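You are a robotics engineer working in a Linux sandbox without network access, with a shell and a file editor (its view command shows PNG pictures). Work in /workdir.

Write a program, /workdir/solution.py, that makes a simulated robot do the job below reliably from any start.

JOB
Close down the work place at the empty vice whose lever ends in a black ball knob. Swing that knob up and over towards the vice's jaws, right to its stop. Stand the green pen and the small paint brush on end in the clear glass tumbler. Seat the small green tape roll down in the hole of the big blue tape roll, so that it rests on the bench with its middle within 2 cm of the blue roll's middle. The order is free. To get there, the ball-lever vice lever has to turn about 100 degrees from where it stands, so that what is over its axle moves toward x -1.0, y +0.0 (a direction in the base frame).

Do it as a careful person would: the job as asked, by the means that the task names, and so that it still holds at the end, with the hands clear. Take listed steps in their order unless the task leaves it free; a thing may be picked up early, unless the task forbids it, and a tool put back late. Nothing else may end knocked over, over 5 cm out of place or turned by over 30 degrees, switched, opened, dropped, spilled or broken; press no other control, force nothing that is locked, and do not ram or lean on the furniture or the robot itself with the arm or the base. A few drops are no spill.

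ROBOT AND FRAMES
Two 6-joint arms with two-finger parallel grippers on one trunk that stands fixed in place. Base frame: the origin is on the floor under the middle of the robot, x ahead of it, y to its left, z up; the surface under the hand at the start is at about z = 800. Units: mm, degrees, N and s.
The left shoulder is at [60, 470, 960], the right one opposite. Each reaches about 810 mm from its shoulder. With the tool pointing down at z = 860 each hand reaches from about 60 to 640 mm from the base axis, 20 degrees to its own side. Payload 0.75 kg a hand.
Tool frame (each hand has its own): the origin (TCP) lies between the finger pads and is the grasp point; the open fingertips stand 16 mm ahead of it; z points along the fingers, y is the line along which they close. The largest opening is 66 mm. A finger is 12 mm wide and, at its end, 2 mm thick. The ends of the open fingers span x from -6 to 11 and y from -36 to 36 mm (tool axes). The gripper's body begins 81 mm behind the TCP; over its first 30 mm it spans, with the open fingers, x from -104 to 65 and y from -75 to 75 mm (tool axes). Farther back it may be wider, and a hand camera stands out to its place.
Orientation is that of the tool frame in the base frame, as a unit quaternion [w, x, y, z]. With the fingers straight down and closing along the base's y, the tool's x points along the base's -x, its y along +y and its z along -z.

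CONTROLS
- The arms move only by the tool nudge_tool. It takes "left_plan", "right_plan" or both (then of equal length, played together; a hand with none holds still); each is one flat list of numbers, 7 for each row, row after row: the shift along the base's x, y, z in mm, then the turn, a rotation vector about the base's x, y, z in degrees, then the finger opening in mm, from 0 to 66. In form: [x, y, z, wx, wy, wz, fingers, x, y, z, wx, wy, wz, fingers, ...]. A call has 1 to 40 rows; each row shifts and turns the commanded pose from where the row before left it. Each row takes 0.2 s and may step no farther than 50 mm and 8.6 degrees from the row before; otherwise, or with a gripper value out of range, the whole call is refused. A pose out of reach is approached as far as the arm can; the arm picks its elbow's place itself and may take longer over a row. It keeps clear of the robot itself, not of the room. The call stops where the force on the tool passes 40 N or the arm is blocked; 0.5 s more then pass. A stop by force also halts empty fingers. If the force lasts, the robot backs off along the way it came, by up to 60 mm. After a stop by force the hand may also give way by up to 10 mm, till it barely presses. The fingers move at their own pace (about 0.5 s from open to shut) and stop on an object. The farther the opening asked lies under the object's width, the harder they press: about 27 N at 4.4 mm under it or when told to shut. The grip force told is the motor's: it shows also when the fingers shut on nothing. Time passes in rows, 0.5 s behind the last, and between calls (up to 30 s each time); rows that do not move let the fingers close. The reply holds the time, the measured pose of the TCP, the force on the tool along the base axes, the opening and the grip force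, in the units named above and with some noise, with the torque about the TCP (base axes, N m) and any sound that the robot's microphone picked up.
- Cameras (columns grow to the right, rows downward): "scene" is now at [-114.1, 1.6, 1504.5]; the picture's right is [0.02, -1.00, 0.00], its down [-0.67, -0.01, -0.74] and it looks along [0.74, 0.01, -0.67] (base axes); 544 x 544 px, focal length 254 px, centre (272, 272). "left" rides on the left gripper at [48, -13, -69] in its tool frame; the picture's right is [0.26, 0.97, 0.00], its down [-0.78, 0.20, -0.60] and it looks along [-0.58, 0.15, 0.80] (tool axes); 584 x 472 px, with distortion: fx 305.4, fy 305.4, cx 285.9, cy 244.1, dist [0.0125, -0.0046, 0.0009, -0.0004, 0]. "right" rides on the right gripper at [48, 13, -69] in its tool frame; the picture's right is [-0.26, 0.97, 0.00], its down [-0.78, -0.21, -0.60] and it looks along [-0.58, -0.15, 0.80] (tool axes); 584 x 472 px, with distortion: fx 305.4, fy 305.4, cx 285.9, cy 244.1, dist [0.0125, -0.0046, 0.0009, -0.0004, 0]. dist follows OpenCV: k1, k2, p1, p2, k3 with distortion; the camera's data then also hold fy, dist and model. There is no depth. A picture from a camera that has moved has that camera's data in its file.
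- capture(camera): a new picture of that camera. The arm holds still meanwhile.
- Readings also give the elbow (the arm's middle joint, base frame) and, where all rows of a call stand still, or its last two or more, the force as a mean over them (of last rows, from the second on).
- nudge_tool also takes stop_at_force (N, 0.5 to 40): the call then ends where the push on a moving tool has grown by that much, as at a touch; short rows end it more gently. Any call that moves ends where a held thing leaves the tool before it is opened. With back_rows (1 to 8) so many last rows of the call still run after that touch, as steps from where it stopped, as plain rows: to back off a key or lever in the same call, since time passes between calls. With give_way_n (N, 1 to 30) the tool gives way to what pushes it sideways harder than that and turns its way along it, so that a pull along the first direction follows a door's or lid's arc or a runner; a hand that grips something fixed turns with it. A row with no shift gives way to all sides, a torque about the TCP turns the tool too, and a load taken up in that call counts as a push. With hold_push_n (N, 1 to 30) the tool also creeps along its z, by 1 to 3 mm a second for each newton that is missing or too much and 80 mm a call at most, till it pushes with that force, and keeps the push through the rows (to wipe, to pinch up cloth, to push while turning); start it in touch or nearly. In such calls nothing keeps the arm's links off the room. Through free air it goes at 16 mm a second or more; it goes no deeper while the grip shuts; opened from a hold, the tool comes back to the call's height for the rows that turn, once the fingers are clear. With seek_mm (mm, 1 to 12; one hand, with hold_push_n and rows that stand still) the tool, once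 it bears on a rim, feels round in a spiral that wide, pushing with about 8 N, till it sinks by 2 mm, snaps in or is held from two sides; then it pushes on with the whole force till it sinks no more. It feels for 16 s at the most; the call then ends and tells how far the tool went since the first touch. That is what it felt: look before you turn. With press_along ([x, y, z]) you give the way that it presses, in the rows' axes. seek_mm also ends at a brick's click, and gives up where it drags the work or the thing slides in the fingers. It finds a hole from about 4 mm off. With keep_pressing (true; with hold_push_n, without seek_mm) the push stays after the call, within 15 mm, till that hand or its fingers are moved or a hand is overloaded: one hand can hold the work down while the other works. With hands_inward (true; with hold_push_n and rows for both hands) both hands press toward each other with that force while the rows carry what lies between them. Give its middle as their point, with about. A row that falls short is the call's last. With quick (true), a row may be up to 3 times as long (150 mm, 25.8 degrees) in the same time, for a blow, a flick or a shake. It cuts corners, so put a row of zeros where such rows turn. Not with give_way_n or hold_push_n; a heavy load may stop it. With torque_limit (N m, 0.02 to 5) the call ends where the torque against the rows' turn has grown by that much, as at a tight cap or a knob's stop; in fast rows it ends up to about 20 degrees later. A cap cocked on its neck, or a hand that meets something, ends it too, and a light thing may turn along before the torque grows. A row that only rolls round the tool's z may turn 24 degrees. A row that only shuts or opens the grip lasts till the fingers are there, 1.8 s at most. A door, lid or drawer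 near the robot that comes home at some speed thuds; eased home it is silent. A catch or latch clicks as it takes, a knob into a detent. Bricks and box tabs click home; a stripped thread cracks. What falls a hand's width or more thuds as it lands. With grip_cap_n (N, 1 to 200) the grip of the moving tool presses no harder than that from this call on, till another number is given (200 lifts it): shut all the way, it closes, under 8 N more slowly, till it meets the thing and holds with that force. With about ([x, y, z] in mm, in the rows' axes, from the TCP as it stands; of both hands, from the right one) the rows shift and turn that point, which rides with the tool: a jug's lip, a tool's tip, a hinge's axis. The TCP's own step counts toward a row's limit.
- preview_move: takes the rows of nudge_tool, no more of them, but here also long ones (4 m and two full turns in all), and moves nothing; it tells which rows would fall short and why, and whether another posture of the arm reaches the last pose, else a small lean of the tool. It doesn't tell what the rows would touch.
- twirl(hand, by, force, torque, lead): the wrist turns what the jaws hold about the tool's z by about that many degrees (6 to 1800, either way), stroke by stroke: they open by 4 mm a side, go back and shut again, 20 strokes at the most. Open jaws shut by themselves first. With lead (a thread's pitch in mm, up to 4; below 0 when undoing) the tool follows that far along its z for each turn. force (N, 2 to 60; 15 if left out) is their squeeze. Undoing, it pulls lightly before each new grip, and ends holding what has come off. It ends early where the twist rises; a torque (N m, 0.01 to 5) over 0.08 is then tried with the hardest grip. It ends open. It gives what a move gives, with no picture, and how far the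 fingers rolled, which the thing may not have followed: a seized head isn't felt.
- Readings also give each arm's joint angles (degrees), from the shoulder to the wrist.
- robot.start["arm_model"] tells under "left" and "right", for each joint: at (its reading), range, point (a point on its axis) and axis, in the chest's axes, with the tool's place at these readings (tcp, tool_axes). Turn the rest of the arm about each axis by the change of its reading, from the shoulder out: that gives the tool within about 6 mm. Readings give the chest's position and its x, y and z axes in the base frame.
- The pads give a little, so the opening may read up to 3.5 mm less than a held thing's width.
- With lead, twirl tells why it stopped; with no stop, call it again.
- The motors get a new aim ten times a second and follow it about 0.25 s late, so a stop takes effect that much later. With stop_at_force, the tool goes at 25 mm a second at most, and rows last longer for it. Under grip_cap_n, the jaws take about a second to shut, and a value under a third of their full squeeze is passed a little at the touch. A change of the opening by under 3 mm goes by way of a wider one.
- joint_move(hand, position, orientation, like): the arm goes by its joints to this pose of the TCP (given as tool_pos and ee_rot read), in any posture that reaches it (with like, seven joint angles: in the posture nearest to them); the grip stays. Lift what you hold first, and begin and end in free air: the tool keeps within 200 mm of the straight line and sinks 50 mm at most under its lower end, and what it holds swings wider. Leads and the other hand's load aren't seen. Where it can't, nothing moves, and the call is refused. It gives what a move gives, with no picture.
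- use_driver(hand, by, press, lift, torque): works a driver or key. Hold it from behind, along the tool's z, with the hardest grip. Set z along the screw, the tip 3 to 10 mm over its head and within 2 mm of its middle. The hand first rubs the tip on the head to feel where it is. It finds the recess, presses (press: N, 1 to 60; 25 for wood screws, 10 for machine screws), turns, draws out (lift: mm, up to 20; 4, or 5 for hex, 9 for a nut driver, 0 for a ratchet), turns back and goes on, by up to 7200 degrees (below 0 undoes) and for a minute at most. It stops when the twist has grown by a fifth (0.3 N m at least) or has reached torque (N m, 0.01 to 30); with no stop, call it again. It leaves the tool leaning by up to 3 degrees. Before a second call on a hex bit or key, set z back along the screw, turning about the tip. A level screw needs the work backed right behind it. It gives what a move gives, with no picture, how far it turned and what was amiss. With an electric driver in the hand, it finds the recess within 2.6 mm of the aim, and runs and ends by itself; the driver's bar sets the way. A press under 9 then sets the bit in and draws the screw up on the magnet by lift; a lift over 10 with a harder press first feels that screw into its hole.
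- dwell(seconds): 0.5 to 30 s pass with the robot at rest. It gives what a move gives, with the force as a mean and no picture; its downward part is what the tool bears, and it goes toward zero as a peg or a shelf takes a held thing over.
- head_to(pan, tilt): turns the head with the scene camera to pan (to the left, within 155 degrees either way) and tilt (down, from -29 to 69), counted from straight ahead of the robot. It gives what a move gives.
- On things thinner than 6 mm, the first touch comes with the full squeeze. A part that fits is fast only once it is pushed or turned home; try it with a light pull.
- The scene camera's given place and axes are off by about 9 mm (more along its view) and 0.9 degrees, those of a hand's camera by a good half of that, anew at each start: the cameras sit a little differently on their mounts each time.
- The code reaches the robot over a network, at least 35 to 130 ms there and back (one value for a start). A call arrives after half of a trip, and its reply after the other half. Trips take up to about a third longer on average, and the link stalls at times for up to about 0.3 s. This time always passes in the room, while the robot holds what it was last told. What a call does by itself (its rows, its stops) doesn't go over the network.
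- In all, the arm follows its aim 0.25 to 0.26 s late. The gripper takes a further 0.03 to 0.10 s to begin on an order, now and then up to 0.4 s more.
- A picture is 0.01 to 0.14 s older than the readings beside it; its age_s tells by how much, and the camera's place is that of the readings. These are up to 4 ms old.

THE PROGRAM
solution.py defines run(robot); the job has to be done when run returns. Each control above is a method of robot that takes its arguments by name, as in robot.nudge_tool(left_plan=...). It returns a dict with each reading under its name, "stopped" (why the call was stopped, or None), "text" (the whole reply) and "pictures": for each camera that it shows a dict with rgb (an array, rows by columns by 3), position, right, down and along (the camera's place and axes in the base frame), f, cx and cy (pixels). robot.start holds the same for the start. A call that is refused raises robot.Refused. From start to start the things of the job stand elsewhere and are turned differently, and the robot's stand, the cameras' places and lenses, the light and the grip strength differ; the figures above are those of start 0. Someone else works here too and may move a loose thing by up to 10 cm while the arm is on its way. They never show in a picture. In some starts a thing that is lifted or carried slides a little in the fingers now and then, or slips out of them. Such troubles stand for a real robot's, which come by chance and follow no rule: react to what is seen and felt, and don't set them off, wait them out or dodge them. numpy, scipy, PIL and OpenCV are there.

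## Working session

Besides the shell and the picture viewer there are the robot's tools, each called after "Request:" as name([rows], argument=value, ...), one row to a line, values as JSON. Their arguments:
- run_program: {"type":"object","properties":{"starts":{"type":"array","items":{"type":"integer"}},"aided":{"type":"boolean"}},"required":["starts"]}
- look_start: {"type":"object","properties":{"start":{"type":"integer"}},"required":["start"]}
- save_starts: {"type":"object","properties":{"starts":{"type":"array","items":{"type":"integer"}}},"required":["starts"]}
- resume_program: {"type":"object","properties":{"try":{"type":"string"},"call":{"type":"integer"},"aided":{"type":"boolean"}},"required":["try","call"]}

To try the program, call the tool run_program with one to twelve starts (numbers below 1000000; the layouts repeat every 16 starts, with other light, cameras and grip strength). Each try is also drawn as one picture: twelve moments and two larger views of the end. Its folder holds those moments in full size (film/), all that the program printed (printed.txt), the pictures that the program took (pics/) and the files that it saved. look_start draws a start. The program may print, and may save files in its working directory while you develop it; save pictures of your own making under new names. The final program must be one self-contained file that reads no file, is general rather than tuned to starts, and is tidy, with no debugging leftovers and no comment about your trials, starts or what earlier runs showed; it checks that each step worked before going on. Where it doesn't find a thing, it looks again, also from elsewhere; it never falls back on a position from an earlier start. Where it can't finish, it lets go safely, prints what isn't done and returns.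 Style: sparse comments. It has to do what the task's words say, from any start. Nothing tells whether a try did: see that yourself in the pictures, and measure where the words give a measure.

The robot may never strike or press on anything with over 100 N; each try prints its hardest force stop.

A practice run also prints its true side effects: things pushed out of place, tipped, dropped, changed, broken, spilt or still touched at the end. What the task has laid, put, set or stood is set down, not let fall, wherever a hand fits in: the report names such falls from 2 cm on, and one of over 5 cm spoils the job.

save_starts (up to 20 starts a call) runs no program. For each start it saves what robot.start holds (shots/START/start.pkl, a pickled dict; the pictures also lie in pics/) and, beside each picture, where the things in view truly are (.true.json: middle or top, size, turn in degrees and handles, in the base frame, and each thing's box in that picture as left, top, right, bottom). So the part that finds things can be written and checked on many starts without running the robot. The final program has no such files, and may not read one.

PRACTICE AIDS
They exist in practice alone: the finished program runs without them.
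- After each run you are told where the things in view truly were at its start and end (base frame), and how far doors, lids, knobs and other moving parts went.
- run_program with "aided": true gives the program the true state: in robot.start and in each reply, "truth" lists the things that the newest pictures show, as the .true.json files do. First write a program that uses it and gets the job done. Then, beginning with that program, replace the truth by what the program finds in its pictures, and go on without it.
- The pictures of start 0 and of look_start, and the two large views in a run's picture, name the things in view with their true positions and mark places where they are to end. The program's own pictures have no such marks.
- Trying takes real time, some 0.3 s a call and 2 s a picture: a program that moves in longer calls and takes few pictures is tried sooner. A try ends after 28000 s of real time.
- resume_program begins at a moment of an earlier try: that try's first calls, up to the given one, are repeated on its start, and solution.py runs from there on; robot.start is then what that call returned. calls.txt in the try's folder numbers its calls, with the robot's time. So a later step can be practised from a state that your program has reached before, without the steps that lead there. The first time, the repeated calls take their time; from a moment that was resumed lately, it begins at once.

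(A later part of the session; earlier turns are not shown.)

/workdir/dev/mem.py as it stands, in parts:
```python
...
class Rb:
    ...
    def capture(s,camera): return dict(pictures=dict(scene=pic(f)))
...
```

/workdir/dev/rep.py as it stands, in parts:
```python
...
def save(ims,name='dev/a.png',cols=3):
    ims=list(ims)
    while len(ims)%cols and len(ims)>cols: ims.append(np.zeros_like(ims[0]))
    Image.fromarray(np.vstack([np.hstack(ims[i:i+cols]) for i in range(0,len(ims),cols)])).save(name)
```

View /workdir/dev/a.png

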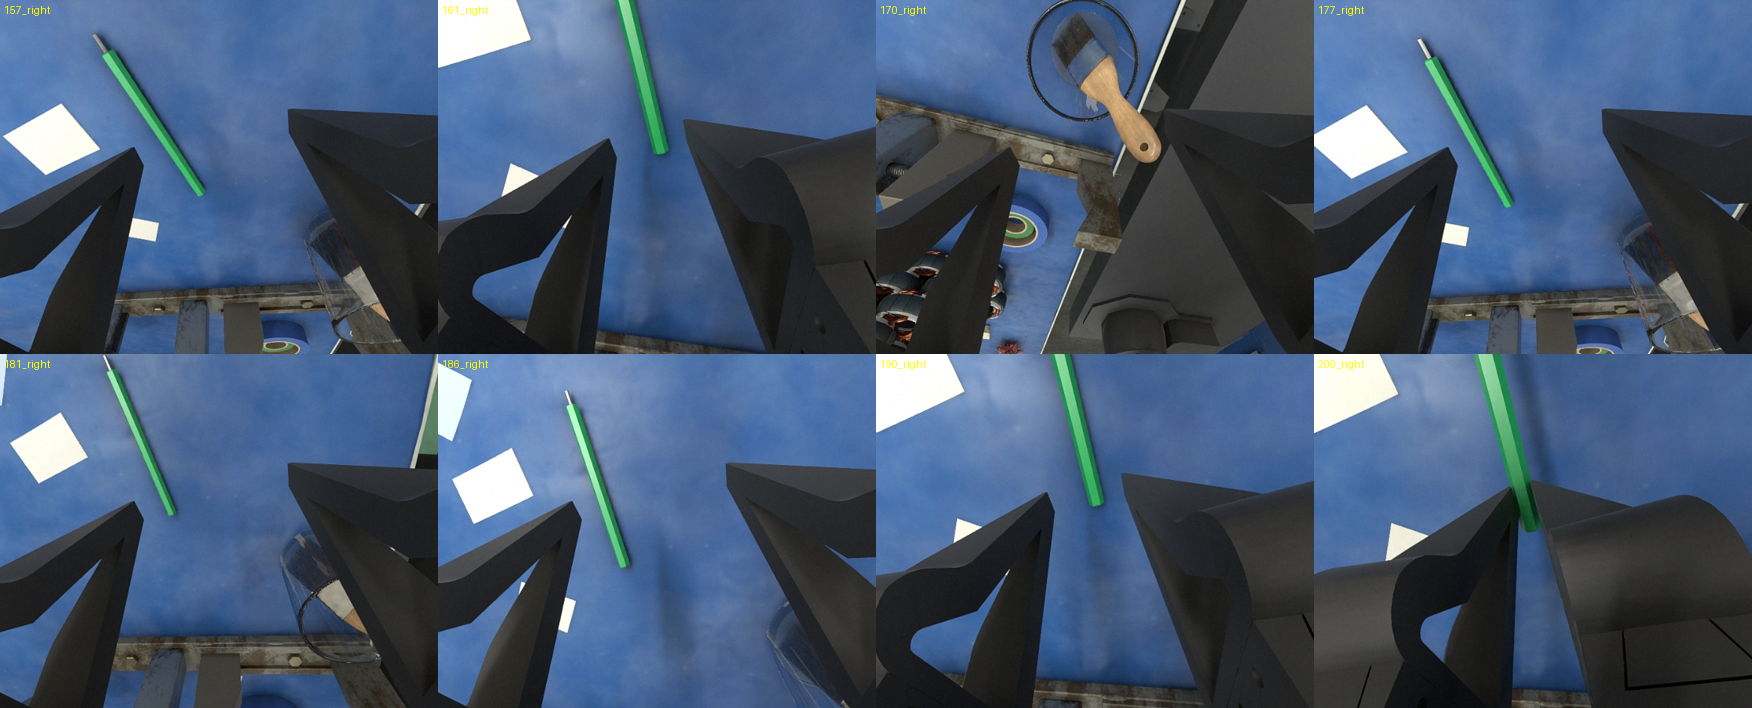

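Request:
run_program(starts=[1002,2019,3036,4053,5070,6087,7104,8121,9138,10155,11172,12189])

```text
start 1002: the program ran to its end; ended at 385 s after 217 calls; force stops 0; side effects: none; picture: runs/036_start1002/film.png
truly, at the start (base frame, mm): ball-lever vice lever middle [620.0, -87.0, 924.0], turned to 100.0 degrees (shut 0.0, open 100.0); green pen middle [417.0, -280.0, 804.0], turned 133.0 degrees; tumbler middle [306.0, -276.0, 846.0], turned -8.0 degrees; paint brush middle [305.0, -470.0, 806.0], turned 170.0 degrees; insulating tape middle [242.0, 296.0, 809.0], turned -101.0 degrees; bare core middle [511.0, 536.0, 908.0], turned -167.0 degrees; bare core middle [524.0, 439.0, 908.0], turned -104.0 degrees; wound stator middle [514.0, 300.0, 935.0], turned 179.0 degrees; wound stator middle [471.0, 300.0, 898.0], turned -88.0 degrees; ball-lever vice jaw middle [433.0, -87.0, 879.0], slid to -12.0 (shut -14.0, open 2.0); wound stator middle [558.0, 300.0, 972.0], turned -92.0 degrees; bare core middle [511.0, 537.0, 877.0], turned -110.0 degrees; bare core middle [522.0, 438.0, 877.0], turned -170.0 degrees; wound stator middle [427.0, 299.0, 861.0], turned -91.0 degrees; wound stator middle [602.0, 299.0, 1009.0], turned -178.0 degrees; bare core middle [601.0, 520.0, 939.0], turned -115.0 degrees
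truly, at the end (base frame, mm): ball-lever vice lever middle [526.0, -87.0, 925.0], turned to -6.0 degrees (shut 0.0, open 100.0); green pen middle [322.0, -256.0, 872.0], turned 168.0 degrees; tumbler middle [306.0, -276.0, 846.0], turned -8.0 degrees; paint brush middle [326.0, -278.0, 876.0], turned 177.0 degrees; insulating tape middle [399.0, 50.0, 809.0], turned -59.0 degrees; bare core middle [511.0, 536.0, 908.0], turned -167.0 degrees; bare core middle [524.0, 439.0, 908.0], turned -104.0 degrees; slot tamper middle [387.0, 519.0, 802.0], turned -90.0 degrees; wound stator middle [471.0, 300.0, 898.0], turned -88.0 degrees; bare core middle [511.0, 537.0, 877.0], turned -110.0 degrees; wound stator middle [514.0, 300.0, 935.0], turned 179.0 degrees; wound stator middle [427.0, 299.0, 861.0], turned -91.0 degrees; bare core middle [522.0, 438.0, 877.0], turned -170.0 degrees; wound stator middle [558.0, 300.0, 972.0], turned -92.0 degrees; wound stator middle [383.0, 300.0, 824.0], turned -90.0 degrees; insulation slip middle [411.0, 387.0, 800.0], turned -155.0 degrees
truly, parts that move: ball-lever vice lever turns from 0 (shut) to 100 (open) degrees: 100 at the start, -6 to 100 on the way, -6 at the end; ball-lever vice jaw slides from -14 (shut) to 2 (open) mm: -12 at the start, -12 to 0.7 on the way, 0.7 at the end; spray trigger turns from 0 (shut) to 20 (open) degrees: -0 at the start, -0 to -0 on the way, -0 at the end; red-grip vice lever turns from 0 (shut) to 100 (open) degrees: -0.8 at the start, -0.8 to -0.8 on the way, -0.8 at the end; red-grip vice jaw slides from -14 (shut) to 2 (open) mm: 0.1 at the start, 0.1 to 0.1 on the way, 0.1 at the end
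The work place is closed down.

start 2019: the program ran to its end; ended at 673 s after 433 calls; force stops 0; side effects: none; picture: runs/036_start2019/film.png
truly, at the start (base frame, mm): ball-lever vice lever middle [620.0, 113.0, 924.0], turned to 100.0 degrees (shut 0.0, open 100.0); green pen middle [419.0, -120.0, 804.0], turned 29.0 degrees; tumbler middle [294.0, -99.0, 846.0], turned 12.0 degrees; paint brush middle [271.0, -269.0, 806.0], turned 73.0 degrees; insulating tape middle [254.0, 438.0, 809.0], turned -168.0 degrees; slotted stator middle [391.0, -610.0, 908.0], turned -117.0 degrees; ball-lever vice jaw middle [433.0, 113.0, 879.0], slid to -12.0 (shut -14.0, open 2.0); masking tape middle [261.0, 236.0, 812.0], turned 180.0 degrees; slotted stator middle [395.0, -610.0, 836.0], turned -170.0 degrees; insulation slip middle [394.0, 165.0, 800.0], turned 170.0 degrees; wound stator middle [478.0, 408.0, 898.0], turned -179.0 degrees; wound stator middle [434.0, 409.0, 861.0], turned 179.0 degrees; wound stator middle [522.0, 409.0, 935.0], turned 91.0 degrees; wound stator middle [390.0, 408.0, 824.0], turned -89.0 degrees; wound stator middle [566.0, 408.0, 972.0], turned -90.0 degrees; copper coil hank middle [585.0, -380.0, 833.0], turned 175.0 degrees
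truly, at the end (base frame, mm): ball-lever vice lever middle [526.0, 113.0, 925.0], turned to -6.0 degrees (shut 0.0, open 100.0); green pen middle [295.0, -127.0, 876.0], turned -26.0 degrees; tumbler middle [294.0, -99.0, 846.0], turned 12.0 degrees; paint brush middle [309.0, -111.0, 876.0], turned 140.0 degrees; insulating tape middle [262.0, 235.0, 809.0], turned 164.0 degrees; slotted stator middle [391.0, -610.0, 908.0], turned -117.0 degrees; wound stator middle [471.0, 500.0, 898.0], turned -88.0 degrees; wound stator middle [514.0, 500.0, 935.0], turned 179.0 degrees; wound stator middle [427.0, 499.0, 861.0], turned -91.0 degrees; wound stator middle [478.0, 408.0, 898.0], turned -179.0 degrees; wound stator middle [434.0, 409.0, 861.0], turned 179.0 degrees; wound stator middle [522.0, 409.0, 935.0], turned 91.0 degrees; wound stator middle [558.0, 500.0, 972.0], turned -92.0 degrees; wound stator middle [383.0, 500.0, 824.0], turned -90.0 degrees; wound stator middle [390.0, 408.0, 824.0], turned -89.0 degrees; wound stator middle [566.0, 408.0, 972.0], turned -90.0 degrees
truly, parts that move: ball-lever vice lever turns from 0 (shut) to 100 (open) degrees: 100 at the start, -6 to 100 on the way, -6 at the end; ball-lever vice jaw slides from -14 (shut) to 2 (open) mm: -12 at the start, -12 to 0.7 on the way, 0.7 at the end; spray trigger turns from 0 (shut) to 20 (open) degrees: -0 at the start, -0 to -0 on the way, -0 at the end; red-grip vice lever turns from 0 (shut) to 100 (open) degrees: -0.8 at the start, -0.8 to -0.8 on the way, -0.8 at the end
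the green roll has moved
the fingers did not get down to the green roll
the fingers did not get down to the green roll
the fingers did not get down to the green roll
the fingers did not get down to the green roll
the fingers did not get down to the green roll
the fingers did not get down to the green roll
the fingers did not get down to the green roll
the fingers did not get down to the green roll
the fingers did not get down to the green roll
the left arm stopped: stopped in row 14 (left hand): the held thing left the tool; the commanded pose is now the measured one
The work place is closed down.

start 3036: the program ran to its end; ended at 422 s after 229 calls; force stops 0; side effects: none; picture: runs/036_start3036/film.png
truly, at the start (base frame, mm): ball-lever vice lever middle [620.0, -87.0, 924.0], turned to 100.0 degrees (shut 0.0, open 100.0); green pen middle [391.0, -452.0, 804.0], turned 61.0 degrees; tumbler middle [366.0, -154.0, 846.0], turned 136.0 degrees; paint brush middle [280.0, -450.0, 806.0], turned -108.0 degrees; insulating tape middle [283.0, 254.0, 809.0], turned -99.0 degrees; bare core middle [512.0, 536.0, 908.0], turned -167.0 degrees; bare core middle [524.0, 439.0, 908.0], turned -104.0 degrees; ball-lever vice jaw middle [432.0, -87.0, 879.0], slid to -12.0 (shut -14.0, open 2.0); wound stator middle [514.0, 300.0, 935.0], turned 179.0 degrees; wound stator middle [471.0, 300.0, 898.0], turned -88.0 degrees; bare core middle [512.0, 537.0, 877.0], turned -110.0 degrees; bare core middle [522.0, 437.0, 877.0], turned -170.0 degrees; wound stator middle [558.0, 300.0, 972.0], turned -92.0 degrees; wound stator middle [427.0, 299.0, 861.0], turned -91.0 degrees; slot tamper middle [388.0, 519.0, 802.0], turned -90.0 degrees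; bare core middle [602.0, 520.0, 939.0], turned -115.0 degrees
truly, at the end (base frame, mm): ball-lever vice lever middle [526.0, -87.0, 925.0], turned to -6.0 degrees (shut 0.0, open 100.0); green pen middle [373.0, -178.0, 872.0], turned 170.0 degrees; tumbler middle [366.0, -154.0, 846.0], turned 136.0 degrees; paint brush middle [350.0, -142.0, 876.0], turned -36.0 degrees; insulating tape middle [433.0, 60.0, 809.0], turned -52.0 degrees; bare core middle [512.0, 536.0, 908.0], turned -167.0 degrees; bare core middle [524.0, 439.0, 908.0], turned -104.0 degrees; slot tamper middle [388.0, 519.0, 802.0], turned -90.0 degrees; wound stator middle [471.0, 300.0, 898.0], turned -88.0 degrees; bare core middle [512.0, 537.0, 877.0], turned -110.0 degrees; wound stator middle [514.0, 300.0, 935.0], turned 179.0 degrees; wound stator middle [427.0, 299.0, 861.0], turned -91.0 degrees; bare core middle [522.0, 437.0, 877.0], turned -170.0 degrees; wound stator middle [558.0, 300.0, 972.0], turned -92.0 degrees; wound stator middle [383.0, 299.0, 824.0], turned -90.0 degrees; insulation slip middle [411.0, 386.0, 800.0], turned -155.0 degrees
truly, parts that move: ball-lever vice lever turns from 0 (shut) to 100 (open) degrees: 100 at the start, -6 to 100 on the way, -6 at the end; ball-lever vice jaw slides from -14 (shut) to 2 (open) mm: -12 at the start, -12 to 0.7 on the way, 0.7 at the end; red-grip vice lever turns from 0 (shut) to 100 (open) degrees: -0.8 at the start, -0.8 to -0.8 on the way, -0.8 at the end; spray trigger turns from 0 (shut) to 20 (open) degrees: -0 at the start, -0 to -0 on the way, -0 at the end; red-grip vice jaw slides from -14 (shut) to 2 (open) mm: 0.1 at the start, 0.1 to 0.1 on the way, 0.1 at the end
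The work place is closed down.

start 4053: the program ran to its end; ended at 558 s after 309 calls; force stops 0; side effects: none; picture: runs/036_start4053/film.png
truly, at the start (base frame, mm): ball-lever vice lever middle [620.0, -87.0, 924.0], turned to 100.0 degrees (shut 0.0, open 100.0); green pen middle [401.0, -229.0, 804.0], turned -71.0 degrees; tumbler middle [278.0, -183.0, 846.0], turned 166.0 degrees; paint brush middle [331.0, -391.0, 806.0], turned 71.0 degrees; insulating tape middle [240.0, 210.0, 809.0], turned -142.0 degrees; ball-lever vice jaw middle [433.0, -87.0, 879.0], slid to -12.0 (shut -14.0, open 2.0); bare core middle [511.0, 536.0, 908.0], turned -167.0 degrees; bare core middle [524.0, 439.0, 908.0], turned -104.0 degrees; wound stator middle [514.0, 300.0, 935.0], turned 179.0 degrees; wound stator middle [471.0, 300.0, 898.0], turned -88.0 degrees; bare core middle [511.0, 537.0, 877.0], turned -110.0 degrees; bare core middle [522.0, 438.0, 877.0], turned -170.0 degrees; wound stator middle [558.0, 300.0, 972.0], turned -92.0 degrees; wound stator middle [427.0, 299.0, 861.0], turned -91.0 degrees; slot tamper middle [387.0, 519.0, 802.0], turned -90.0 degrees; bare core middle [601.0, 520.0, 939.0], turned -115.0 degrees
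truly, at the end (base frame, mm): ball-lever vice lever middle [526.0, -87.0, 925.0], turned to -6.0 degrees (shut 0.0, open 100.0); green pen middle [303.0, -196.0, 874.0], turned -141.0 degrees; tumbler middle [278.0, -183.0, 846.0], turned 166.0 degrees; paint brush middle [296.0, -177.0, 876.0], turned -163.0 degrees; insulating tape middle [414.0, 28.0, 809.0], turned -88.0 degrees; bare core middle [511.0, 536.0, 908.0], turned -167.0 degrees; bare core middle [524.0, 439.0, 908.0], turned -104.0 degrees; slot tamper middle [387.0, 519.0, 802.0], turned -90.0 degrees; bare core middle [511.0, 537.0, 877.0], turned -110.0 degrees; wound stator middle [471.0, 300.0, 898.0], turned -88.0 degrees; wound stator middle [514.0, 300.0, 935.0], turned 179.0 degrees; bare core middle [522.0, 438.0, 877.0], turned -170.0 degrees; wound stator middle [427.0, 299.0, 861.0], turned -91.0 degrees; wound stator middle [558.0, 300.0, 972.0], turned -92.0 degrees; insulation slip middle [411.0, 387.0, 800.0], turned -155.0 degrees; wound stator middle [383.0, 300.0, 824.0], turned -90.0 degrees
truly, parts that move: ball-lever vice lever turns from 0 (shut) to 100 (open) degrees: 100 at the start, -6 to 100 on the way, -6 at the end; ball-lever vice jaw slides from -14 (shut) to 2 (open) mm: -12 at the start, -12 to 0.7 on the way, 0.7 at the end; spray trigger turns from 0 (shut) to 20 (open) degrees: -0 at the start, -0 to -0 on the way, -0 at the end; red-grip vice lever turns from 0 (shut) to 100 (open) degrees: -0.8 at the start, -0.8 to -0.8 on the way, -0.8 at the end; red-grip vice jaw slides from -14 (shut) to 2 (open) mm: 0.1 at the start, 0.1 to 0.1 on the way, 0.1 at the end
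something holds the right hand up
the pen had to be laid elsewhere for a better hold
the right arm stopped: stopped in row 12 (right hand): the held thing left the tool; the commanded pose is now the measured one
The work place is closed down.

start 5070: the program ran to its end; ended at 425 s after 239 calls; force stops 0; side effects: none; picture: runs/036_start5070/film.png
truly, at the start (base frame, mm): ball-lever vice lever middle [620.0, 113.0, 924.0], turned to 100.0 degrees (shut 0.0, open 100.0); green pen middle [429.0, -112.0, 804.0], turned 177.0 degrees; tumbler middle [308.0, 25.0, 846.0], turned -81.0 degrees; paint brush middle [354.0, -211.0, 806.0], turned 16.0 degrees; insulating tape middle [280.0, 393.0, 809.0], turned -144.0 degrees; slotted stator middle [391.0, -610.0, 908.0], turned -117.0 degrees; ball-lever vice jaw middle [433.0, 113.0, 879.0], slid to -12.0 (shut -14.0, open 2.0); masking tape middle [316.0, 206.0, 812.0], turned -180.0 degrees; slotted stator middle [395.0, -610.0, 836.0], turned -170.0 degrees; wound stator middle [478.0, 408.0, 898.0], turned -179.0 degrees; insulation slip middle [394.0, 165.0, 800.0], turned 170.0 degrees; wound stator middle [522.0, 409.0, 935.0], turned 91.0 degrees; wound stator middle [434.0, 409.0, 861.0], turned 179.0 degrees; wound stator middle [566.0, 408.0, 972.0], turned -90.0 degrees; wound stator middle [390.0, 408.0, 824.0], turned -89.0 degrees; wound stator middle [522.0, 409.0, 861.0], turned 178.0 degrees
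truly, at the end (base frame, mm): ball-lever vice lever middle [526.0, 113.0, 925.0], turned to -6.0 degrees (shut 0.0, open 100.0); tumbler middle [308.0, 25.0, 846.0], turned -81.0 degrees; paint brush middle [286.0, 45.0, 887.0], turned -44.0 degrees; insulating tape middle [319.0, 205.0, 809.0], turned -165.0 degrees; slotted stator middle [391.0, -610.0, 908.0], turned -117.0 degrees; wound stator middle [471.0, 500.0, 898.0], turned -88.0 degrees; wound stator middle [514.0, 500.0, 935.0], turned 179.0 degrees; wound stator middle [427.0, 499.0, 861.0], turned -91.0 degrees; wound stator middle [478.0, 408.0, 898.0], turned -179.0 degrees; wound stator middle [434.0, 409.0, 861.0], turned 179.0 degrees; wound stator middle [522.0, 409.0, 935.0], turned 91.0 degrees; wound stator middle [558.0, 500.0, 972.0], turned -92.0 degrees; wound stator middle [383.0, 500.0, 824.0], turned -90.0 degrees; wound stator middle [390.0, 408.0, 824.0], turned -89.0 degrees; wound stator middle [566.0, 408.0, 972.0], turned -90.0 degrees; slotted stator middle [395.0, -610.0, 836.0], turned -170.0 degrees
truly, parts that move: ball-lever vice lever turns from 0 (shut) to 100 (open) degrees: 100 at the start, -6 to 100 on the way, -6 at the end; ball-lever vice jaw slides from -14 (shut) to 2 (open) mm: -12 at the start, -12 to 0.7 on the way, 0.7 at the end; spray trigger turns from 0 (shut) to 20 (open) degrees: -0 at the start, -0 to -0 on the way, -0 at the end
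the green roll has moved
The work place is closed down.

start 6087: the program ran to its end; ended at 437 s after 242 calls; force stops 0; side effects: none; picture: runs/036_start6087/film.png
truly, at the start (base frame, mm): ball-lever vice lever middle [620.0, 113.0, 924.0], turned to 100.0 degrees (shut 0.0, open 100.0); green pen middle [371.0, -144.0, 804.0], turned -15.0 degrees; tumbler middle [419.0, -40.0, 846.0], turned -33.0 degrees; paint brush middle [285.0, -234.0, 806.0], turned 23.0 degrees; insulating tape middle [257.0, 450.0, 809.0], turned -171.0 degrees; slotted stator middle [391.0, -610.0, 908.0], turned -117.0 degrees; ball-lever vice jaw middle [433.0, 113.0, 879.0], slid to -12.0 (shut -14.0, open 2.0); masking tape middle [329.0, 255.0, 812.0], turned -180.0 degrees; insulation slip middle [394.0, 165.0, 800.0], turned 170.0 degrees; slotted stator middle [395.0, -610.0, 836.0], turned -170.0 degrees; wound stator middle [522.0, 409.0, 935.0], turned 91.0 degrees; wound stator middle [478.0, 408.0, 898.0], turned -179.0 degrees; wound stator middle [566.0, 408.0, 972.0], turned -90.0 degrees; wound stator middle [434.0, 409.0, 861.0], turned 179.0 degrees; wound stator middle [390.0, 408.0, 824.0], turned -89.0 degrees; wound stator middle [522.0, 409.0, 861.0], turned 178.0 degrees
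truly, at the end (base frame, mm): ball-lever vice lever middle [526.0, 113.0, 925.0], turned to -6.0 degrees (shut 0.0, open 100.0); tumbler middle [419.0, -40.0, 846.0], turned -33.0 degrees; paint brush middle [407.0, -25.0, 876.0], turned -54.0 degrees; insulating tape middle [327.0, 253.0, 809.0], turned -176.0 degrees; slotted stator middle [391.0, -610.0, 908.0], turned -117.0 degrees; wound stator middle [471.0, 500.0, 898.0], turned -88.0 degrees; wound stator middle [514.0, 500.0, 935.0], turned 179.0 degrees; wound stator middle [427.0, 499.0, 861.0], turned -91.0 degrees; wound stator middle [478.0, 408.0, 898.0], turned -179.0 degrees; wound stator middle [434.0, 409.0, 861.0], turned 179.0 degrees; wound stator middle [522.0, 409.0, 935.0], turned 91.0 degrees; wound stator middle [558.0, 500.0, 972.0], turned -92.0 degrees; wound stator middle [383.0, 500.0, 824.0], turned -90.0 degrees; wound stator middle [390.0, 408.0, 824.0], turned -89.0 degrees; slotted stator middle [395.0, -610.0, 836.0], turned -170.0 degrees; wound stator middle [566.0, 408.0, 972.0], turned -90.0 degrees
truly, parts that move: ball-lever vice lever turns from 0 (shut) to 100 (open) degrees: 100 at the start, -6 to 100 on the way, -6 at the end; ball-lever vice jaw slides from -14 (shut) to 2 (open) mm: -12 at the start, -12 to 0.7 on the way, 0.7 at the end; spray trigger turns from 0 (shut) to 20 (open) degrees: -0 at the start, -0 to -0 on the way, -0 at the end
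the green roll has moved
The work place is closed down.

start 7104: the program ran to its end; ended at 515 s after 296 calls; force stops 0; side effects: none; picture: runs/036_start7104/film.png
truly, at the start (base frame, mm): ball-lever vice lever middle [620.0, 113.0, 924.0], turned to 100.0 degrees (shut 0.0, open 100.0); green pen middle [420.0, -163.0, 804.0], turned 174.0 degrees; tumbler middle [423.0, -9.0, 846.0], turned 10.0 degrees; paint brush middle [245.0, -313.0, 806.0], turned -104.0 degrees; insulating tape middle [290.0, 371.0, 809.0], turned -49.0 degrees; slotted stator middle [391.0, -610.0, 908.0], turned -117.0 degrees; ball-lever vice jaw middle [433.0, 113.0, 879.0], slid to -12.0 (shut -14.0, open 2.0); slotted stator middle [395.0, -610.0, 836.0], turned -170.0 degrees; insulation slip middle [394.0, 165.0, 800.0], turned 170.0 degrees; masking tape middle [422.0, 290.0, 812.0], turned -180.0 degrees; wound stator middle [522.0, 409.0, 935.0], turned 91.0 degrees; wound stator middle [478.0, 408.0, 898.0], turned -179.0 degrees; wound stator middle [566.0, 408.0, 972.0], turned -90.0 degrees; wound stator middle [434.0, 409.0, 861.0], turned 179.0 degrees; wound stator middle [390.0, 408.0, 824.0], turned -89.0 degrees; copper coil hank middle [585.0, -380.0, 833.0], turned 175.0 degrees
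truly, at the end (base frame, mm): ball-lever vice lever middle [526.0, 113.0, 925.0], turned to -6.0 degrees (shut 0.0, open 100.0); green pen middle [366.0, 43.0, 872.0], turned -50.0 degrees; tumbler middle [357.0, 19.0, 846.0], turned 10.0 degrees; paint brush middle [345.0, 35.0, 876.0], turned -58.0 degrees; insulating tape middle [423.0, 291.0, 809.0], turned -78.0 degrees; slotted stator middle [391.0, -610.0, 908.0], turned -117.0 degrees; wound stator middle [471.0, 500.0, 898.0], turned -88.0 degrees; wound stator middle [514.0, 500.0, 935.0], turned 179.0 degrees; wound stator middle [427.0, 499.0, 861.0], turned -91.0 degrees; wound stator middle [478.0, 408.0, 898.0], turned -179.0 degrees; wound stator middle [434.0, 409.0, 861.0], turned 179.0 degrees; wound stator middle [522.0, 409.0, 935.0], turned 91.0 degrees; wound stator middle [558.0, 500.0, 972.0], turned -92.0 degrees; wound stator middle [383.0, 500.0, 824.0], turned -90.0 degrees; wound stator middle [390.0, 408.0, 824.0], turned -89.0 degrees; wound stator middle [566.0, 408.0, 972.0], turned -90.0 degrees
truly, parts that move: ball-lever vice lever turns from 0 (shut) to 100 (open) degrees: 100 at the start, -6 to 100 on the way, -6 at the end; ball-lever vice jaw slides from -14 (shut) to 2 (open) mm: -12 at the start, -12 to 0.7 on the way, 0.7 at the end; red-grip vice lever turns from 0 (shut) to 100 (open) degrees: -0.8 at the start, -0.8 to -0.8 on the way, -0.8 at the end; spray trigger turns from 0 (shut) to 20 (open) degrees: -0 at the start, -0 to -0 on the way, -0 at the end
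the right arm stopped: stopped in row 10 (right hand): the held thing left the tool; the commanded pose is now the measured one
The work place is closed down.

start 8121: the program ran to its end; ended at 410 s after 229 calls; force stops 0; side effects: none; picture: runs/036_start8121/film.png
truly, at the start (base frame, mm): ball-lever vice lever middle [620.0, 213.0, 924.0], turned to 100.0 degrees (shut 0.0, open 100.0); green pen middle [351.0, -97.0, 804.0], turned 11.0 degrees; tumbler middle [412.0, 28.0, 846.0], turned 86.0 degrees; paint brush middle [388.0, -240.0, 806.0], turned -61.0 degrees; insulating tape middle [259.0, 446.0, 809.0], turned 97.0 degrees; slotted stator middle [391.0, -510.0, 908.0], turned -117.0 degrees; ball-lever vice jaw middle [433.0, 213.0, 879.0], slid to -12.0 (shut -14.0, open 2.0); slotted stator middle [395.0, -510.0, 836.0], turned -170.0 degrees; insulation slip middle [394.0, 265.0, 800.0], turned 170.0 degrees; masking tape middle [406.0, 349.0, 812.0], turned -180.0 degrees; wound stator middle [478.0, 508.0, 898.0], turned -179.0 degrees; wound stator middle [522.0, 509.0, 935.0], turned 91.0 degrees; wound stator middle [434.0, 509.0, 861.0], turned 179.0 degrees; wound stator middle [566.0, 508.0, 972.0], turned -90.0 degrees
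truly, at the end (base frame, mm): ball-lever vice lever middle [526.0, 213.0, 925.0], turned to -6.0 degrees (shut 0.0, open 100.0); green pen middle [388.0, 40.0, 873.0], turned -91.0 degrees; tumbler middle [412.0, 28.0, 846.0], turned 86.0 degrees; paint brush middle [408.0, 47.0, 876.0], turned -76.0 degrees; insulating tape middle [403.0, 345.0, 809.0], turned 110.0 degrees; slotted stator middle [391.0, -510.0, 908.0], turned -117.0 degrees; wound stator middle [478.0, 508.0, 898.0], turned -179.0 degrees; wound stator middle [434.0, 509.0, 861.0], turned 179.0 degrees; wound stator middle [522.0, 509.0, 935.0], turned 91.0 degrees; slotted stator middle [395.0, -510.0, 836.0], turned -170.0 degrees; wound stator middle [471.0, 600.0, 898.0], turned -88.0 degrees; wound stator middle [390.0, 508.0, 824.0], turned -89.0 degrees; wound stator middle [566.0, 508.0, 972.0], turned -90.0 degrees; wound stator middle [514.0, 600.0, 935.0], turned 179.0 degrees; wound stator middle [427.0, 599.0, 861.0], turned -91.0 degrees; wound stator middle [558.0, 600.0, 972.0], turned -92.0 degrees
truly, parts that move: ball-lever vice lever turns from 0 (shut) to 100 (open) degrees: 100 at the start, -6 to 100 on the way, -6 at the end; ball-lever vice jaw slides from -14 (shut) to 2 (open) mm: -12 at the start, -12 to 0.7 on the way, 0.7 at the end; spray trigger turns from 0 (shut) to 20 (open) degrees: -0 at the start, -0 to -0 on the way, -0 at the end; red-grip vice lever turns from 0 (shut) to 100 (open) degrees: -0.8 at the start, -0.8 to -0.8 on the way, -0.8 at the end
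The work place is closed down.

start 9138: the program ran to its end; ended at 391 s after 220 calls; force stops 0; side effects: none; picture: runs/036_start9138/film.png
truly, at the start (base frame, mm): ball-lever vice lever middle [620.0, -87.0, 924.0], turned to 100.0 degrees (shut 0.0, open 100.0); green pen middle [403.0, -250.0, 804.0], turned 102.0 degrees; tumbler middle [241.0, -240.0, 846.0], turned 91.0 degrees; paint brush middle [414.0, -374.0, 806.0], turned 171.0 degrees; insulating tape middle [261.0, 201.0, 809.0], turned 39.0 degrees; bare core middle [512.0, 536.0, 908.0], turned -167.0 degrees; bare core middle [524.0, 439.0, 908.0], turned -104.0 degrees; ball-lever vice jaw middle [432.0, -87.0, 879.0], slid to -12.0 (shut -14.0, open 2.0); wound stator middle [514.0, 300.0, 935.0], turned 179.0 degrees; wound stator middle [471.0, 300.0, 898.0], turned -88.0 degrees; bare core middle [512.0, 537.0, 877.0], turned -110.0 degrees; bare core middle [522.0, 437.0, 877.0], turned -170.0 degrees; wound stator middle [558.0, 300.0, 972.0], turned -92.0 degrees; wound stator middle [427.0, 299.0, 861.0], turned -91.0 degrees; slot tamper middle [388.0, 519.0, 802.0], turned -90.0 degrees; bare core middle [602.0, 520.0, 939.0], turned -115.0 degrees
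truly, at the end (base frame, mm): ball-lever vice lever middle [526.0, -87.0, 925.0], turned to -6.0 degrees (shut 0.0, open 100.0); green pen middle [261.0, -259.0, 874.0], turned -158.0 degrees; tumbler middle [241.0, -240.0, 846.0], turned 91.0 degrees; paint brush middle [260.0, -238.0, 876.0], turned -172.0 degrees; insulating tape middle [270.0, -9.0, 809.0], turned -6.0 degrees; bare core middle [512.0, 536.0, 908.0], turned -167.0 degrees; bare core middle [524.0, 439.0, 908.0], turned -104.0 degrees; slot tamper middle [388.0, 519.0, 802.0], turned -90.0 degrees; wound stator middle [471.0, 300.0, 898.0], turned -88.0 degrees; bare core middle [512.0, 537.0, 877.0], turned -110.0 degrees; wound stator middle [514.0, 300.0, 935.0], turned 179.0 degrees; wound stator middle [427.0, 299.0, 861.0], turned -91.0 degrees; bare core middle [522.0, 437.0, 877.0], turned -170.0 degrees; wound stator middle [558.0, 300.0, 972.0], turned -92.0 degrees; wound stator middle [383.0, 299.0, 824.0], turned -90.0 degrees; insulation slip middle [411.0, 386.0, 800.0], turned -155.0 degrees
truly, parts that move: ball-lever vice lever turns from 0 (shut) to 100 (open) degrees: 100 at the start, -6 to 100 on the way, -6 at the end; ball-lever vice jaw slides from -14 (shut) to 2 (open) mm: -12 at the start, -12 to 0.7 on the way, 0.7 at the end; red-grip vice lever turns from 0 (shut) to 100 (open) degrees: -0.8 at the start, -0.8 to -0.8 on the way, -0.8 at the end; spray trigger turns from 0 (shut) to 20 (open) degrees: -0 at the start, -0 to -0 on the way, -0 at the end
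The work place is closed down.

start 10155: the program ran to its end; ended at 471 s after 260 calls; force stops 0; side effects: none; picture: runs/036_start10155/film.png
truly, at the start (base frame, mm): ball-lever vice lever middle [620.0, -87.0, 924.0], turned to 100.0 degrees (shut 0.0, open 100.0); green pen middle [270.0, -371.0, 804.0], turned -4.0 degrees; tumbler middle [336.0, -168.0, 846.0], turned 65.0 degrees; paint brush middle [334.0, -474.0, 806.0], turned 167.0 degrees; insulating tape middle [283.0, 206.0, 809.0], turned -172.0 degrees; bare core middle [512.0, 536.0, 908.0], turned -167.0 degrees; bare core middle [524.0, 439.0, 908.0], turned -104.0 degrees; wound stator middle [514.0, 300.0, 935.0], turned 179.0 degrees; wound stator middle [471.0, 300.0, 898.0], turned -88.0 degrees; bare core middle [512.0, 537.0, 877.0], turned -110.0 degrees; bare core middle [522.0, 437.0, 877.0], turned -170.0 degrees; ball-lever vice jaw middle [432.0, -87.0, 879.0], slid to -12.0 (shut -14.0, open 2.0); wound stator middle [558.0, 300.0, 972.0], turned -92.0 degrees; wound stator middle [427.0, 299.0, 861.0], turned -91.0 degrees; slot tamper middle [388.0, 519.0, 802.0], turned -90.0 degrees; bare core middle [602.0, 520.0, 939.0], turned -115.0 degrees
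truly, at the end (base frame, mm): ball-lever vice lever middle [526.0, -87.0, 925.0], turned to -6.0 degrees (shut 0.0, open 100.0); green pen middle [325.0, -166.0, 867.0], turned -26.0 degrees; tumbler middle [336.0, -168.0, 846.0], turned 65.0 degrees; paint brush middle [323.0, -143.0, 889.0], turned -62.0 degrees; insulating tape middle [347.0, 49.0, 809.0], turned 126.0 degrees; bare core middle [512.0, 536.0, 908.0], turned -167.0 degrees; bare core middle [524.0, 439.0, 908.0], turned -104.0 degrees; slot tamper middle [388.0, 519.0, 802.0], turned -90.0 degrees; wound stator middle [471.0, 300.0, 898.0], turned -88.0 degrees; bare core middle [512.0, 537.0, 877.0], turned -110.0 degrees; wound stator middle [514.0, 300.0, 935.0], turned 179.0 degrees; wound stator middle [427.0, 299.0, 861.0], turned -91.0 degrees; bare core middle [522.0, 437.0, 877.0], turned -170.0 degrees; wound stator middle [558.0, 300.0, 972.0], turned -92.0 degrees; insulation slip middle [411.0, 386.0, 800.0], turned -155.0 degrees; wound stator middle [383.0, 299.0, 824.0], turned -90.0 degrees
truly, parts that move: ball-lever vice lever turns from 0 (shut) to 100 (open) degrees: 100 at the start, -6 to 100 on the way, -6 at the end; ball-lever vice jaw slides from -14 (shut) to 2 (open) mm: -12 at the start, -12 to 0.7 on the way, 0.7 at the end; spray trigger turns from 0 (shut) to 20 (open) degrees: -0 at the start, -0 to -0 on the way, -0 at the end; red-grip vice lever turns from 0 (shut) to 100 (open) degrees: -0.8 at the start, -0.8 to -0.8 on the way, -0.8 at the end; red-grip vice jaw slides from -14 (shut) to 2 (open) mm: 0.1 at the start, 0.1 to 0.1 on the way, 0.1 at the end
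the green roll has moved
The work place is closed down.

start 11172: the program ran to its end; ended at 407 s after 223 calls; force stops 0; side effects: none; picture: runs/036_start11172/film.png
truly, at the start (base frame, mm): ball-lever vice lever middle [620.0, 113.0, 924.0], turned to 100.0 degrees (shut 0.0, open 100.0); green pen middle [443.0, -133.0, 804.0], turned 45.0 degrees; tumbler middle [312.0, -7.0, 846.0], turned 59.0 degrees; paint brush middle [263.0, -316.0, 806.0], turned -91.0 degrees; insulating tape middle [261.0, 397.0, 809.0], turned 166.0 degrees; ball-lever vice jaw middle [433.0, 113.0, 879.0], slid to -12.0 (shut -14.0, open 2.0); masking tape middle [425.0, 253.0, 812.0], turned 180.0 degrees; insulation slip middle [394.0, 165.0, 800.0], turned 170.0 degrees; wound stator middle [478.0, 408.0, 898.0], turned -179.0 degrees; wound stator middle [522.0, 408.0, 935.0], turned 91.0 degrees; wound stator middle [434.0, 409.0, 861.0], turned 179.0 degrees; wound stator middle [566.0, 408.0, 972.0], turned -90.0 degrees; wound stator middle [390.0, 408.0, 824.0], turned -89.0 degrees; wound stator middle [522.0, 408.0, 861.0], turned 178.0 degrees; wound stator middle [566.0, 407.0, 898.0], turned 89.0 degrees; insulation slip middle [509.0, -36.0, 800.0], turned 160.0 degrees
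truly, at the end (base frame, mm): ball-lever vice lever middle [526.0, 113.0, 925.0], turned to -6.0 degrees (shut 0.0, open 100.0); green pen middle [283.0, -5.0, 877.0], turned 113.0 degrees; tumbler middle [312.0, -7.0, 846.0], turned 59.0 degrees; paint brush middle [299.0, 8.0, 876.0], turned -48.0 degrees; insulating tape middle [422.0, 250.0, 809.0], turned -179.0 degrees; slotted stator middle [391.0, -610.0, 908.0], turned -117.0 degrees; wound stator middle [471.0, 500.0, 898.0], turned -88.0 degrees; wound stator middle [427.0, 499.0, 861.0], turned -91.0 degrees; wound stator middle [514.0, 500.0, 935.0], turned 179.0 degrees; wound stator middle [478.0, 408.0, 898.0], turned -179.0 degrees; wound stator middle [434.0, 409.0, 861.0], turned 179.0 degrees; wound stator middle [522.0, 408.0, 935.0], turned 91.0 degrees; wound stator middle [383.0, 499.0, 824.0], turned -90.0 degrees; wound stator middle [558.0, 500.0, 972.0], turned -92.0 degrees; wound stator middle [390.0, 408.0, 824.0], turned -89.0 degrees; wound stator middle [566.0, 408.0, 972.0], turned -90.0 degrees
truly, parts that move: ball-lever vice lever turns from 0 (shut) to 100 (open) degrees: 100 at the start, -6 to 100 on the way, -6 at the end; ball-lever vice jaw slides from -14 (shut) to 2 (open) mm: -12 at the start, -12 to 0.7 on the way, 0.7 at the end; red-grip vice lever turns from 0 (shut) to 100 (open) degrees: -0.8 at the start, -0.8 to -0.8 on the way, -0.8 at the end; spray trigger turns from 0 (shut) to 20 (open) degrees: -0 at the start, -0 to -0 on the way, -0 at the end
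The work place is closed down.

start 12189: the program ran to its end; ended at 516 s after 285 calls; force stops 0; side effects: none; picture: runs/036_start12189/film.png
truly, at the start (base frame, mm): ball-lever vice lever middle [620.0, 113.0, 924.0], turned to 100.0 degrees (shut 0.0, open 100.0); green pen middle [289.0, -111.0, 804.0], turned -81.0 degrees; tumbler middle [414.0, 29.0, 846.0], turned -130.0 degrees; paint brush middle [422.0, -227.0, 806.0], turned -33.0 degrees; insulating tape middle [234.0, 350.0, 809.0], turned 96.0 degrees; ball-lever vice jaw middle [433.0, 113.0, 879.0], slid to -12.0 (shut -14.0, open 2.0); masking tape middle [294.0, 257.0, 812.0], turned -180.0 degrees; insulation slip middle [394.0, 165.0, 800.0], turned 170.0 degrees; wound stator middle [478.0, 408.0, 898.0], turned -179.0 degrees; wound stator middle [522.0, 409.0, 935.0], turned 91.0 degrees; wound stator middle [566.0, 408.0, 972.0], turned -90.0 degrees; wound stator middle [434.0, 409.0, 861.0], turned 179.0 degrees; wound stator middle [390.0, 408.0, 824.0], turned -89.0 degrees; insulation slip middle [509.0, -36.0, 800.0], turned 160.0 degrees; wound stator middle [522.0, 409.0, 861.0], turned 178.0 degrees; wound stator middle [566.0, 407.0, 898.0], turned 90.0 degrees
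truly, at the end (base frame, mm): ball-lever vice lever middle [526.0, 113.0, 925.0], turned to -6.0 degrees (shut 0.0, open 100.0); green pen middle [439.0, 19.0, 875.0], turned -81.0 degrees; tumbler middle [414.0, 29.0, 846.0], turned -130.0 degrees; paint brush middle [407.0, 47.0, 876.0], turned -68.0 degrees; insulating tape middle [294.0, 254.0, 809.0], turned 88.0 degrees; slotted stator middle [391.0, -610.0, 908.0], turned -117.0 degrees; wound stator middle [471.0, 500.0, 898.0], turned -88.0 degrees; wound stator middle [514.0, 500.0, 935.0], turned 179.0 degrees; wound stator middle [427.0, 499.0, 861.0], turned -91.0 degrees; wound stator middle [478.0, 408.0, 898.0], turned -179.0 degrees; wound stator middle [434.0, 409.0, 861.0], turned 179.0 degrees; wound stator middle [522.0, 409.0, 935.0], turned 91.0 degrees; wound stator middle [558.0, 500.0, 972.0], turned -92.0 degrees; wound stator middle [383.0, 500.0, 824.0], turned -90.0 degrees; wound stator middle [390.0, 408.0, 824.0], turned -89.0 degrees; wound stator middle [566.0, 408.0, 972.0], turned -90.0 degrees
truly, parts that move: ball-lever vice lever turns from 0 (shut) to 100 (open) degrees: 100 at the start, -6 to 100 on the way, -6 at the end; ball-lever vice jaw slides from -14 (shut) to 2 (open) mm: -12 at the start, -12 to 0.7 on the way, 0.7 at the end; red-grip vice lever turns from 0 (shut) to 100 (open) degrees: -0.8 at the start, -0.8 to -0.8 on the way, -0.8 at the end; spray trigger turns from 0 (shut) to 20 (open) degrees: -0 at the start, -0 to -0 on the way, -0 at the end
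the right arm stopped: stopped in row 8 (right hand): the held thing left the tool; the commanded pose is now the measured one
The work place is closed down.
```

```bash
cd /workdir; awk '{printf "%s:%s:%s ", $1,$2,substr($4,1,3)} END {print ""}' runs/036_start2019/calls.txt | cut -d' ' -f53-125; ls runs/036_start2019/pics/*.png | sed 's/.*\///;s/.png//' | tr '\n' ' ' | cut -d' ' -f28-200; cat > dev/sheet.py <<'E'
import sys, numpy as np
from PIL import Image, ImageDraw
import glob
d = glob.glob(f'runs/{sys.argv[1]}')[0]; ims = []
for f in sys.argv[2:]:
    f = glob.glob(f'{d}/pics/{int(f):03d}_*.png')[0]
    im = Image.open(f).convert('RGB').resize((438, 354)); ImageDraw.Draw(im).text((4, 4), f.split('/')[-1], fill=(255, 255, 0)); ims.append(np.array(im))
while len(ims) % 4: ims.append(np.zeros_like(ims[0]))
Image.fromarray(np.vstack([np.hstack(ims[i:i + 4]) for i in range(0, len(ims), 4)])).save('dev/a.png')
E
```

```text
53:74.9:cap 54:106.2:nud 55:110.3:nud 56:110.4:cap 57:112.4:nud 58:112.5:cap 59:115.3:nud 60:115.4:cap 61:118.2:nud 62:118.2:cap 63:120.5:nud 64:120.6:cap 65:122.6:nud 66:122.7:cap 67:125.2:nud 68:126.5:nud 69:126.6:cap 70:128.5:nud 71:130.7:nud 72:130.8:cap 73:133.1:nud 74:133.2:cap 75:135.2:nud 76:135.3:cap 77:137.9:nud 78:138.0:cap 79:139.9:nud 80:140.0:cap 81:142.6:nud 82:142.7:cap 83:146.0:nud 84:146.3:cap 85:148.4:nud 86:148.5:cap 87:150.7:nud 88:150.8:cap 89:153.3:nud 90:154.8:nud 91:156.1:nud 92:157.5:nud 93:158.9:nud 94:159.1:cap 95:160.9:nud 96:162.3:nud 97:163.7:nud 98:165.2:nud 99:166.6:nud 100:168.2:nud 101:169.6:nud 102:171.4:nud 103:173.4:nud 104:173.5:cap 105:175.7:nud 106:175.8:cap 107:177.9:nud 108:178.0:cap 109:180.5:nud 110:181.9:nud 111:183.3:nud 112:184.7:nud 113:186.1:nud 114:186.2:cap 115:188.1:nud 116:189.5:nud 117:190.9:nud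 118:192.3:nud 119:193.7:nud 120:195.3:nud 121:196.7:nud 122:198.5:nud 123:200.7:nud 124:200.8:cap 125:203.1:nud
062_right 066_left 069_left 071_left 073_left 076_left 078_left 081_left 085_left 087_left 089_left 092_left 094_left 096_left 099_left 101_left 103_left 110_left 122_left 124_left 126_left 133_left 144_left 146_left 149_left 155_left 166_left 169_left 171_left 178_left 189_left 191_left 193_left 199_left 210_left 213_left 215_left 221_left 232_left 234_left 236_left 243_left 254_left 256_left 258_left 264_left 275_left 277_left 279_left 286_left 299_right 301_right 303_right 305_right 307_right 309_right 312_right 321_right 323_right 325_right 338_right 340_right 343_right 345_right 347_right 349_right 352_right 362_right 364_right 366_right 377_right 379_right 381_right 384_left 386_left 388_left 392_left 402_left 404_left 406_left 408_left 410_left 413_left 416_left 426_left 429_left 431_left 433_left 435_left 437_left 439_left 444_left 446_left 447_left 455_left 457_left 459_left 462_right 464_right 466_right 468_right 470_right 472_right 
```

```bash
cd /workdir && python3 dev/sheet.py 036_start2019 81 85 99 103 110 126 133 155 286 416 426 431 433 435 437 444
```

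```text
(no output)
```

View /workdir/dev/a.png

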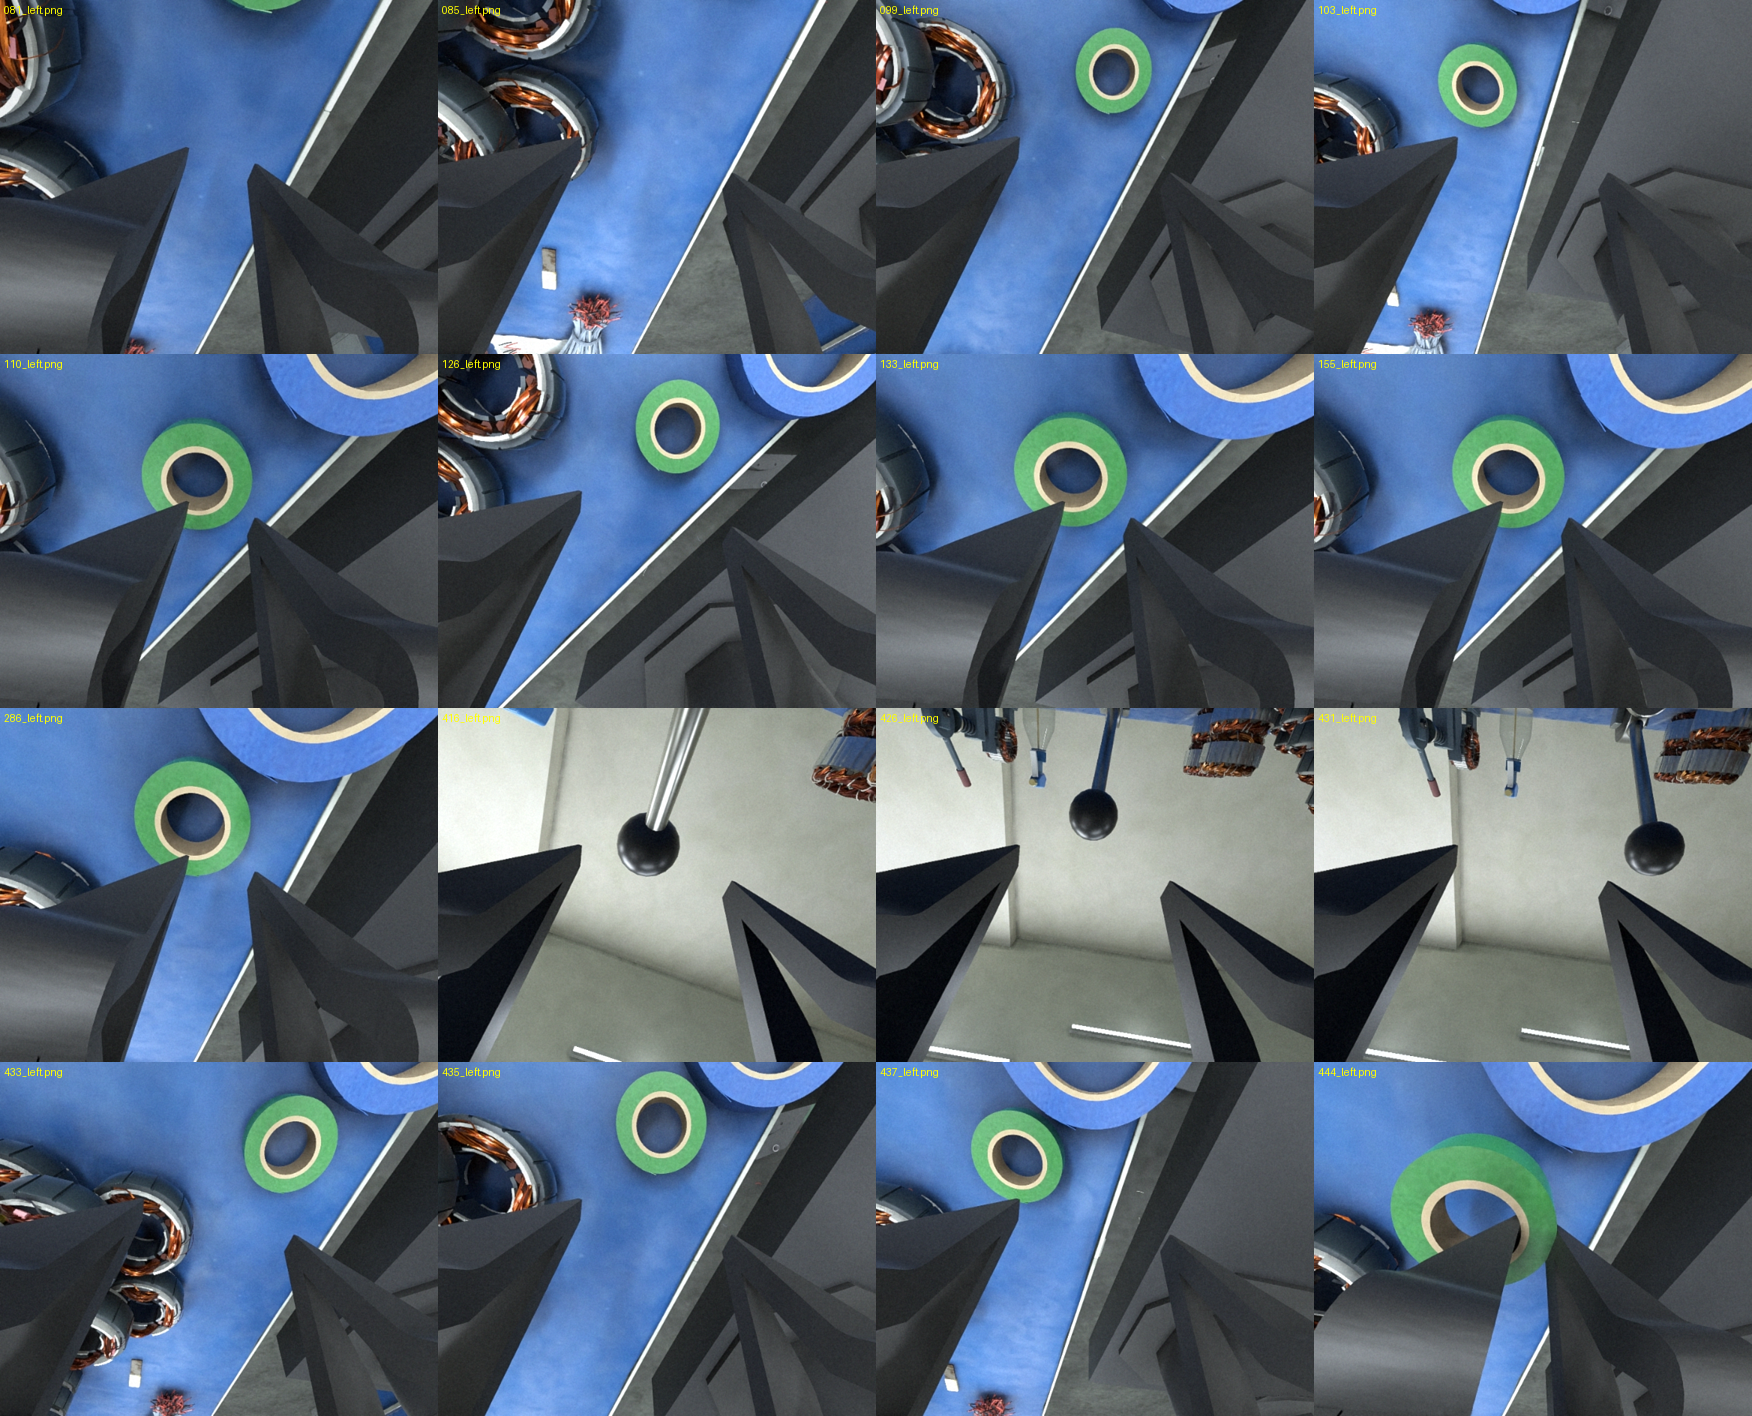

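```bash
cd /workdir && cat > solution.py <<'E'
def run(robot):
    r = robot.start
    print(r['text'][:1500])
    print(r['arm_model']['left']['range'] if 'arm_model' in r else '')
    print(robot.preview_move(left_plan=[0, 0, -10, 0, 0, 0, 30])['text'][:700])
    r = robot.capture(camera='left')
    print([(t['name'], t['centre'], t.get('yaw'), t.get('tilt')) for t in r.get('truth') or [] if 'tape' in t['name']])
E
```

```text
(no output)
```

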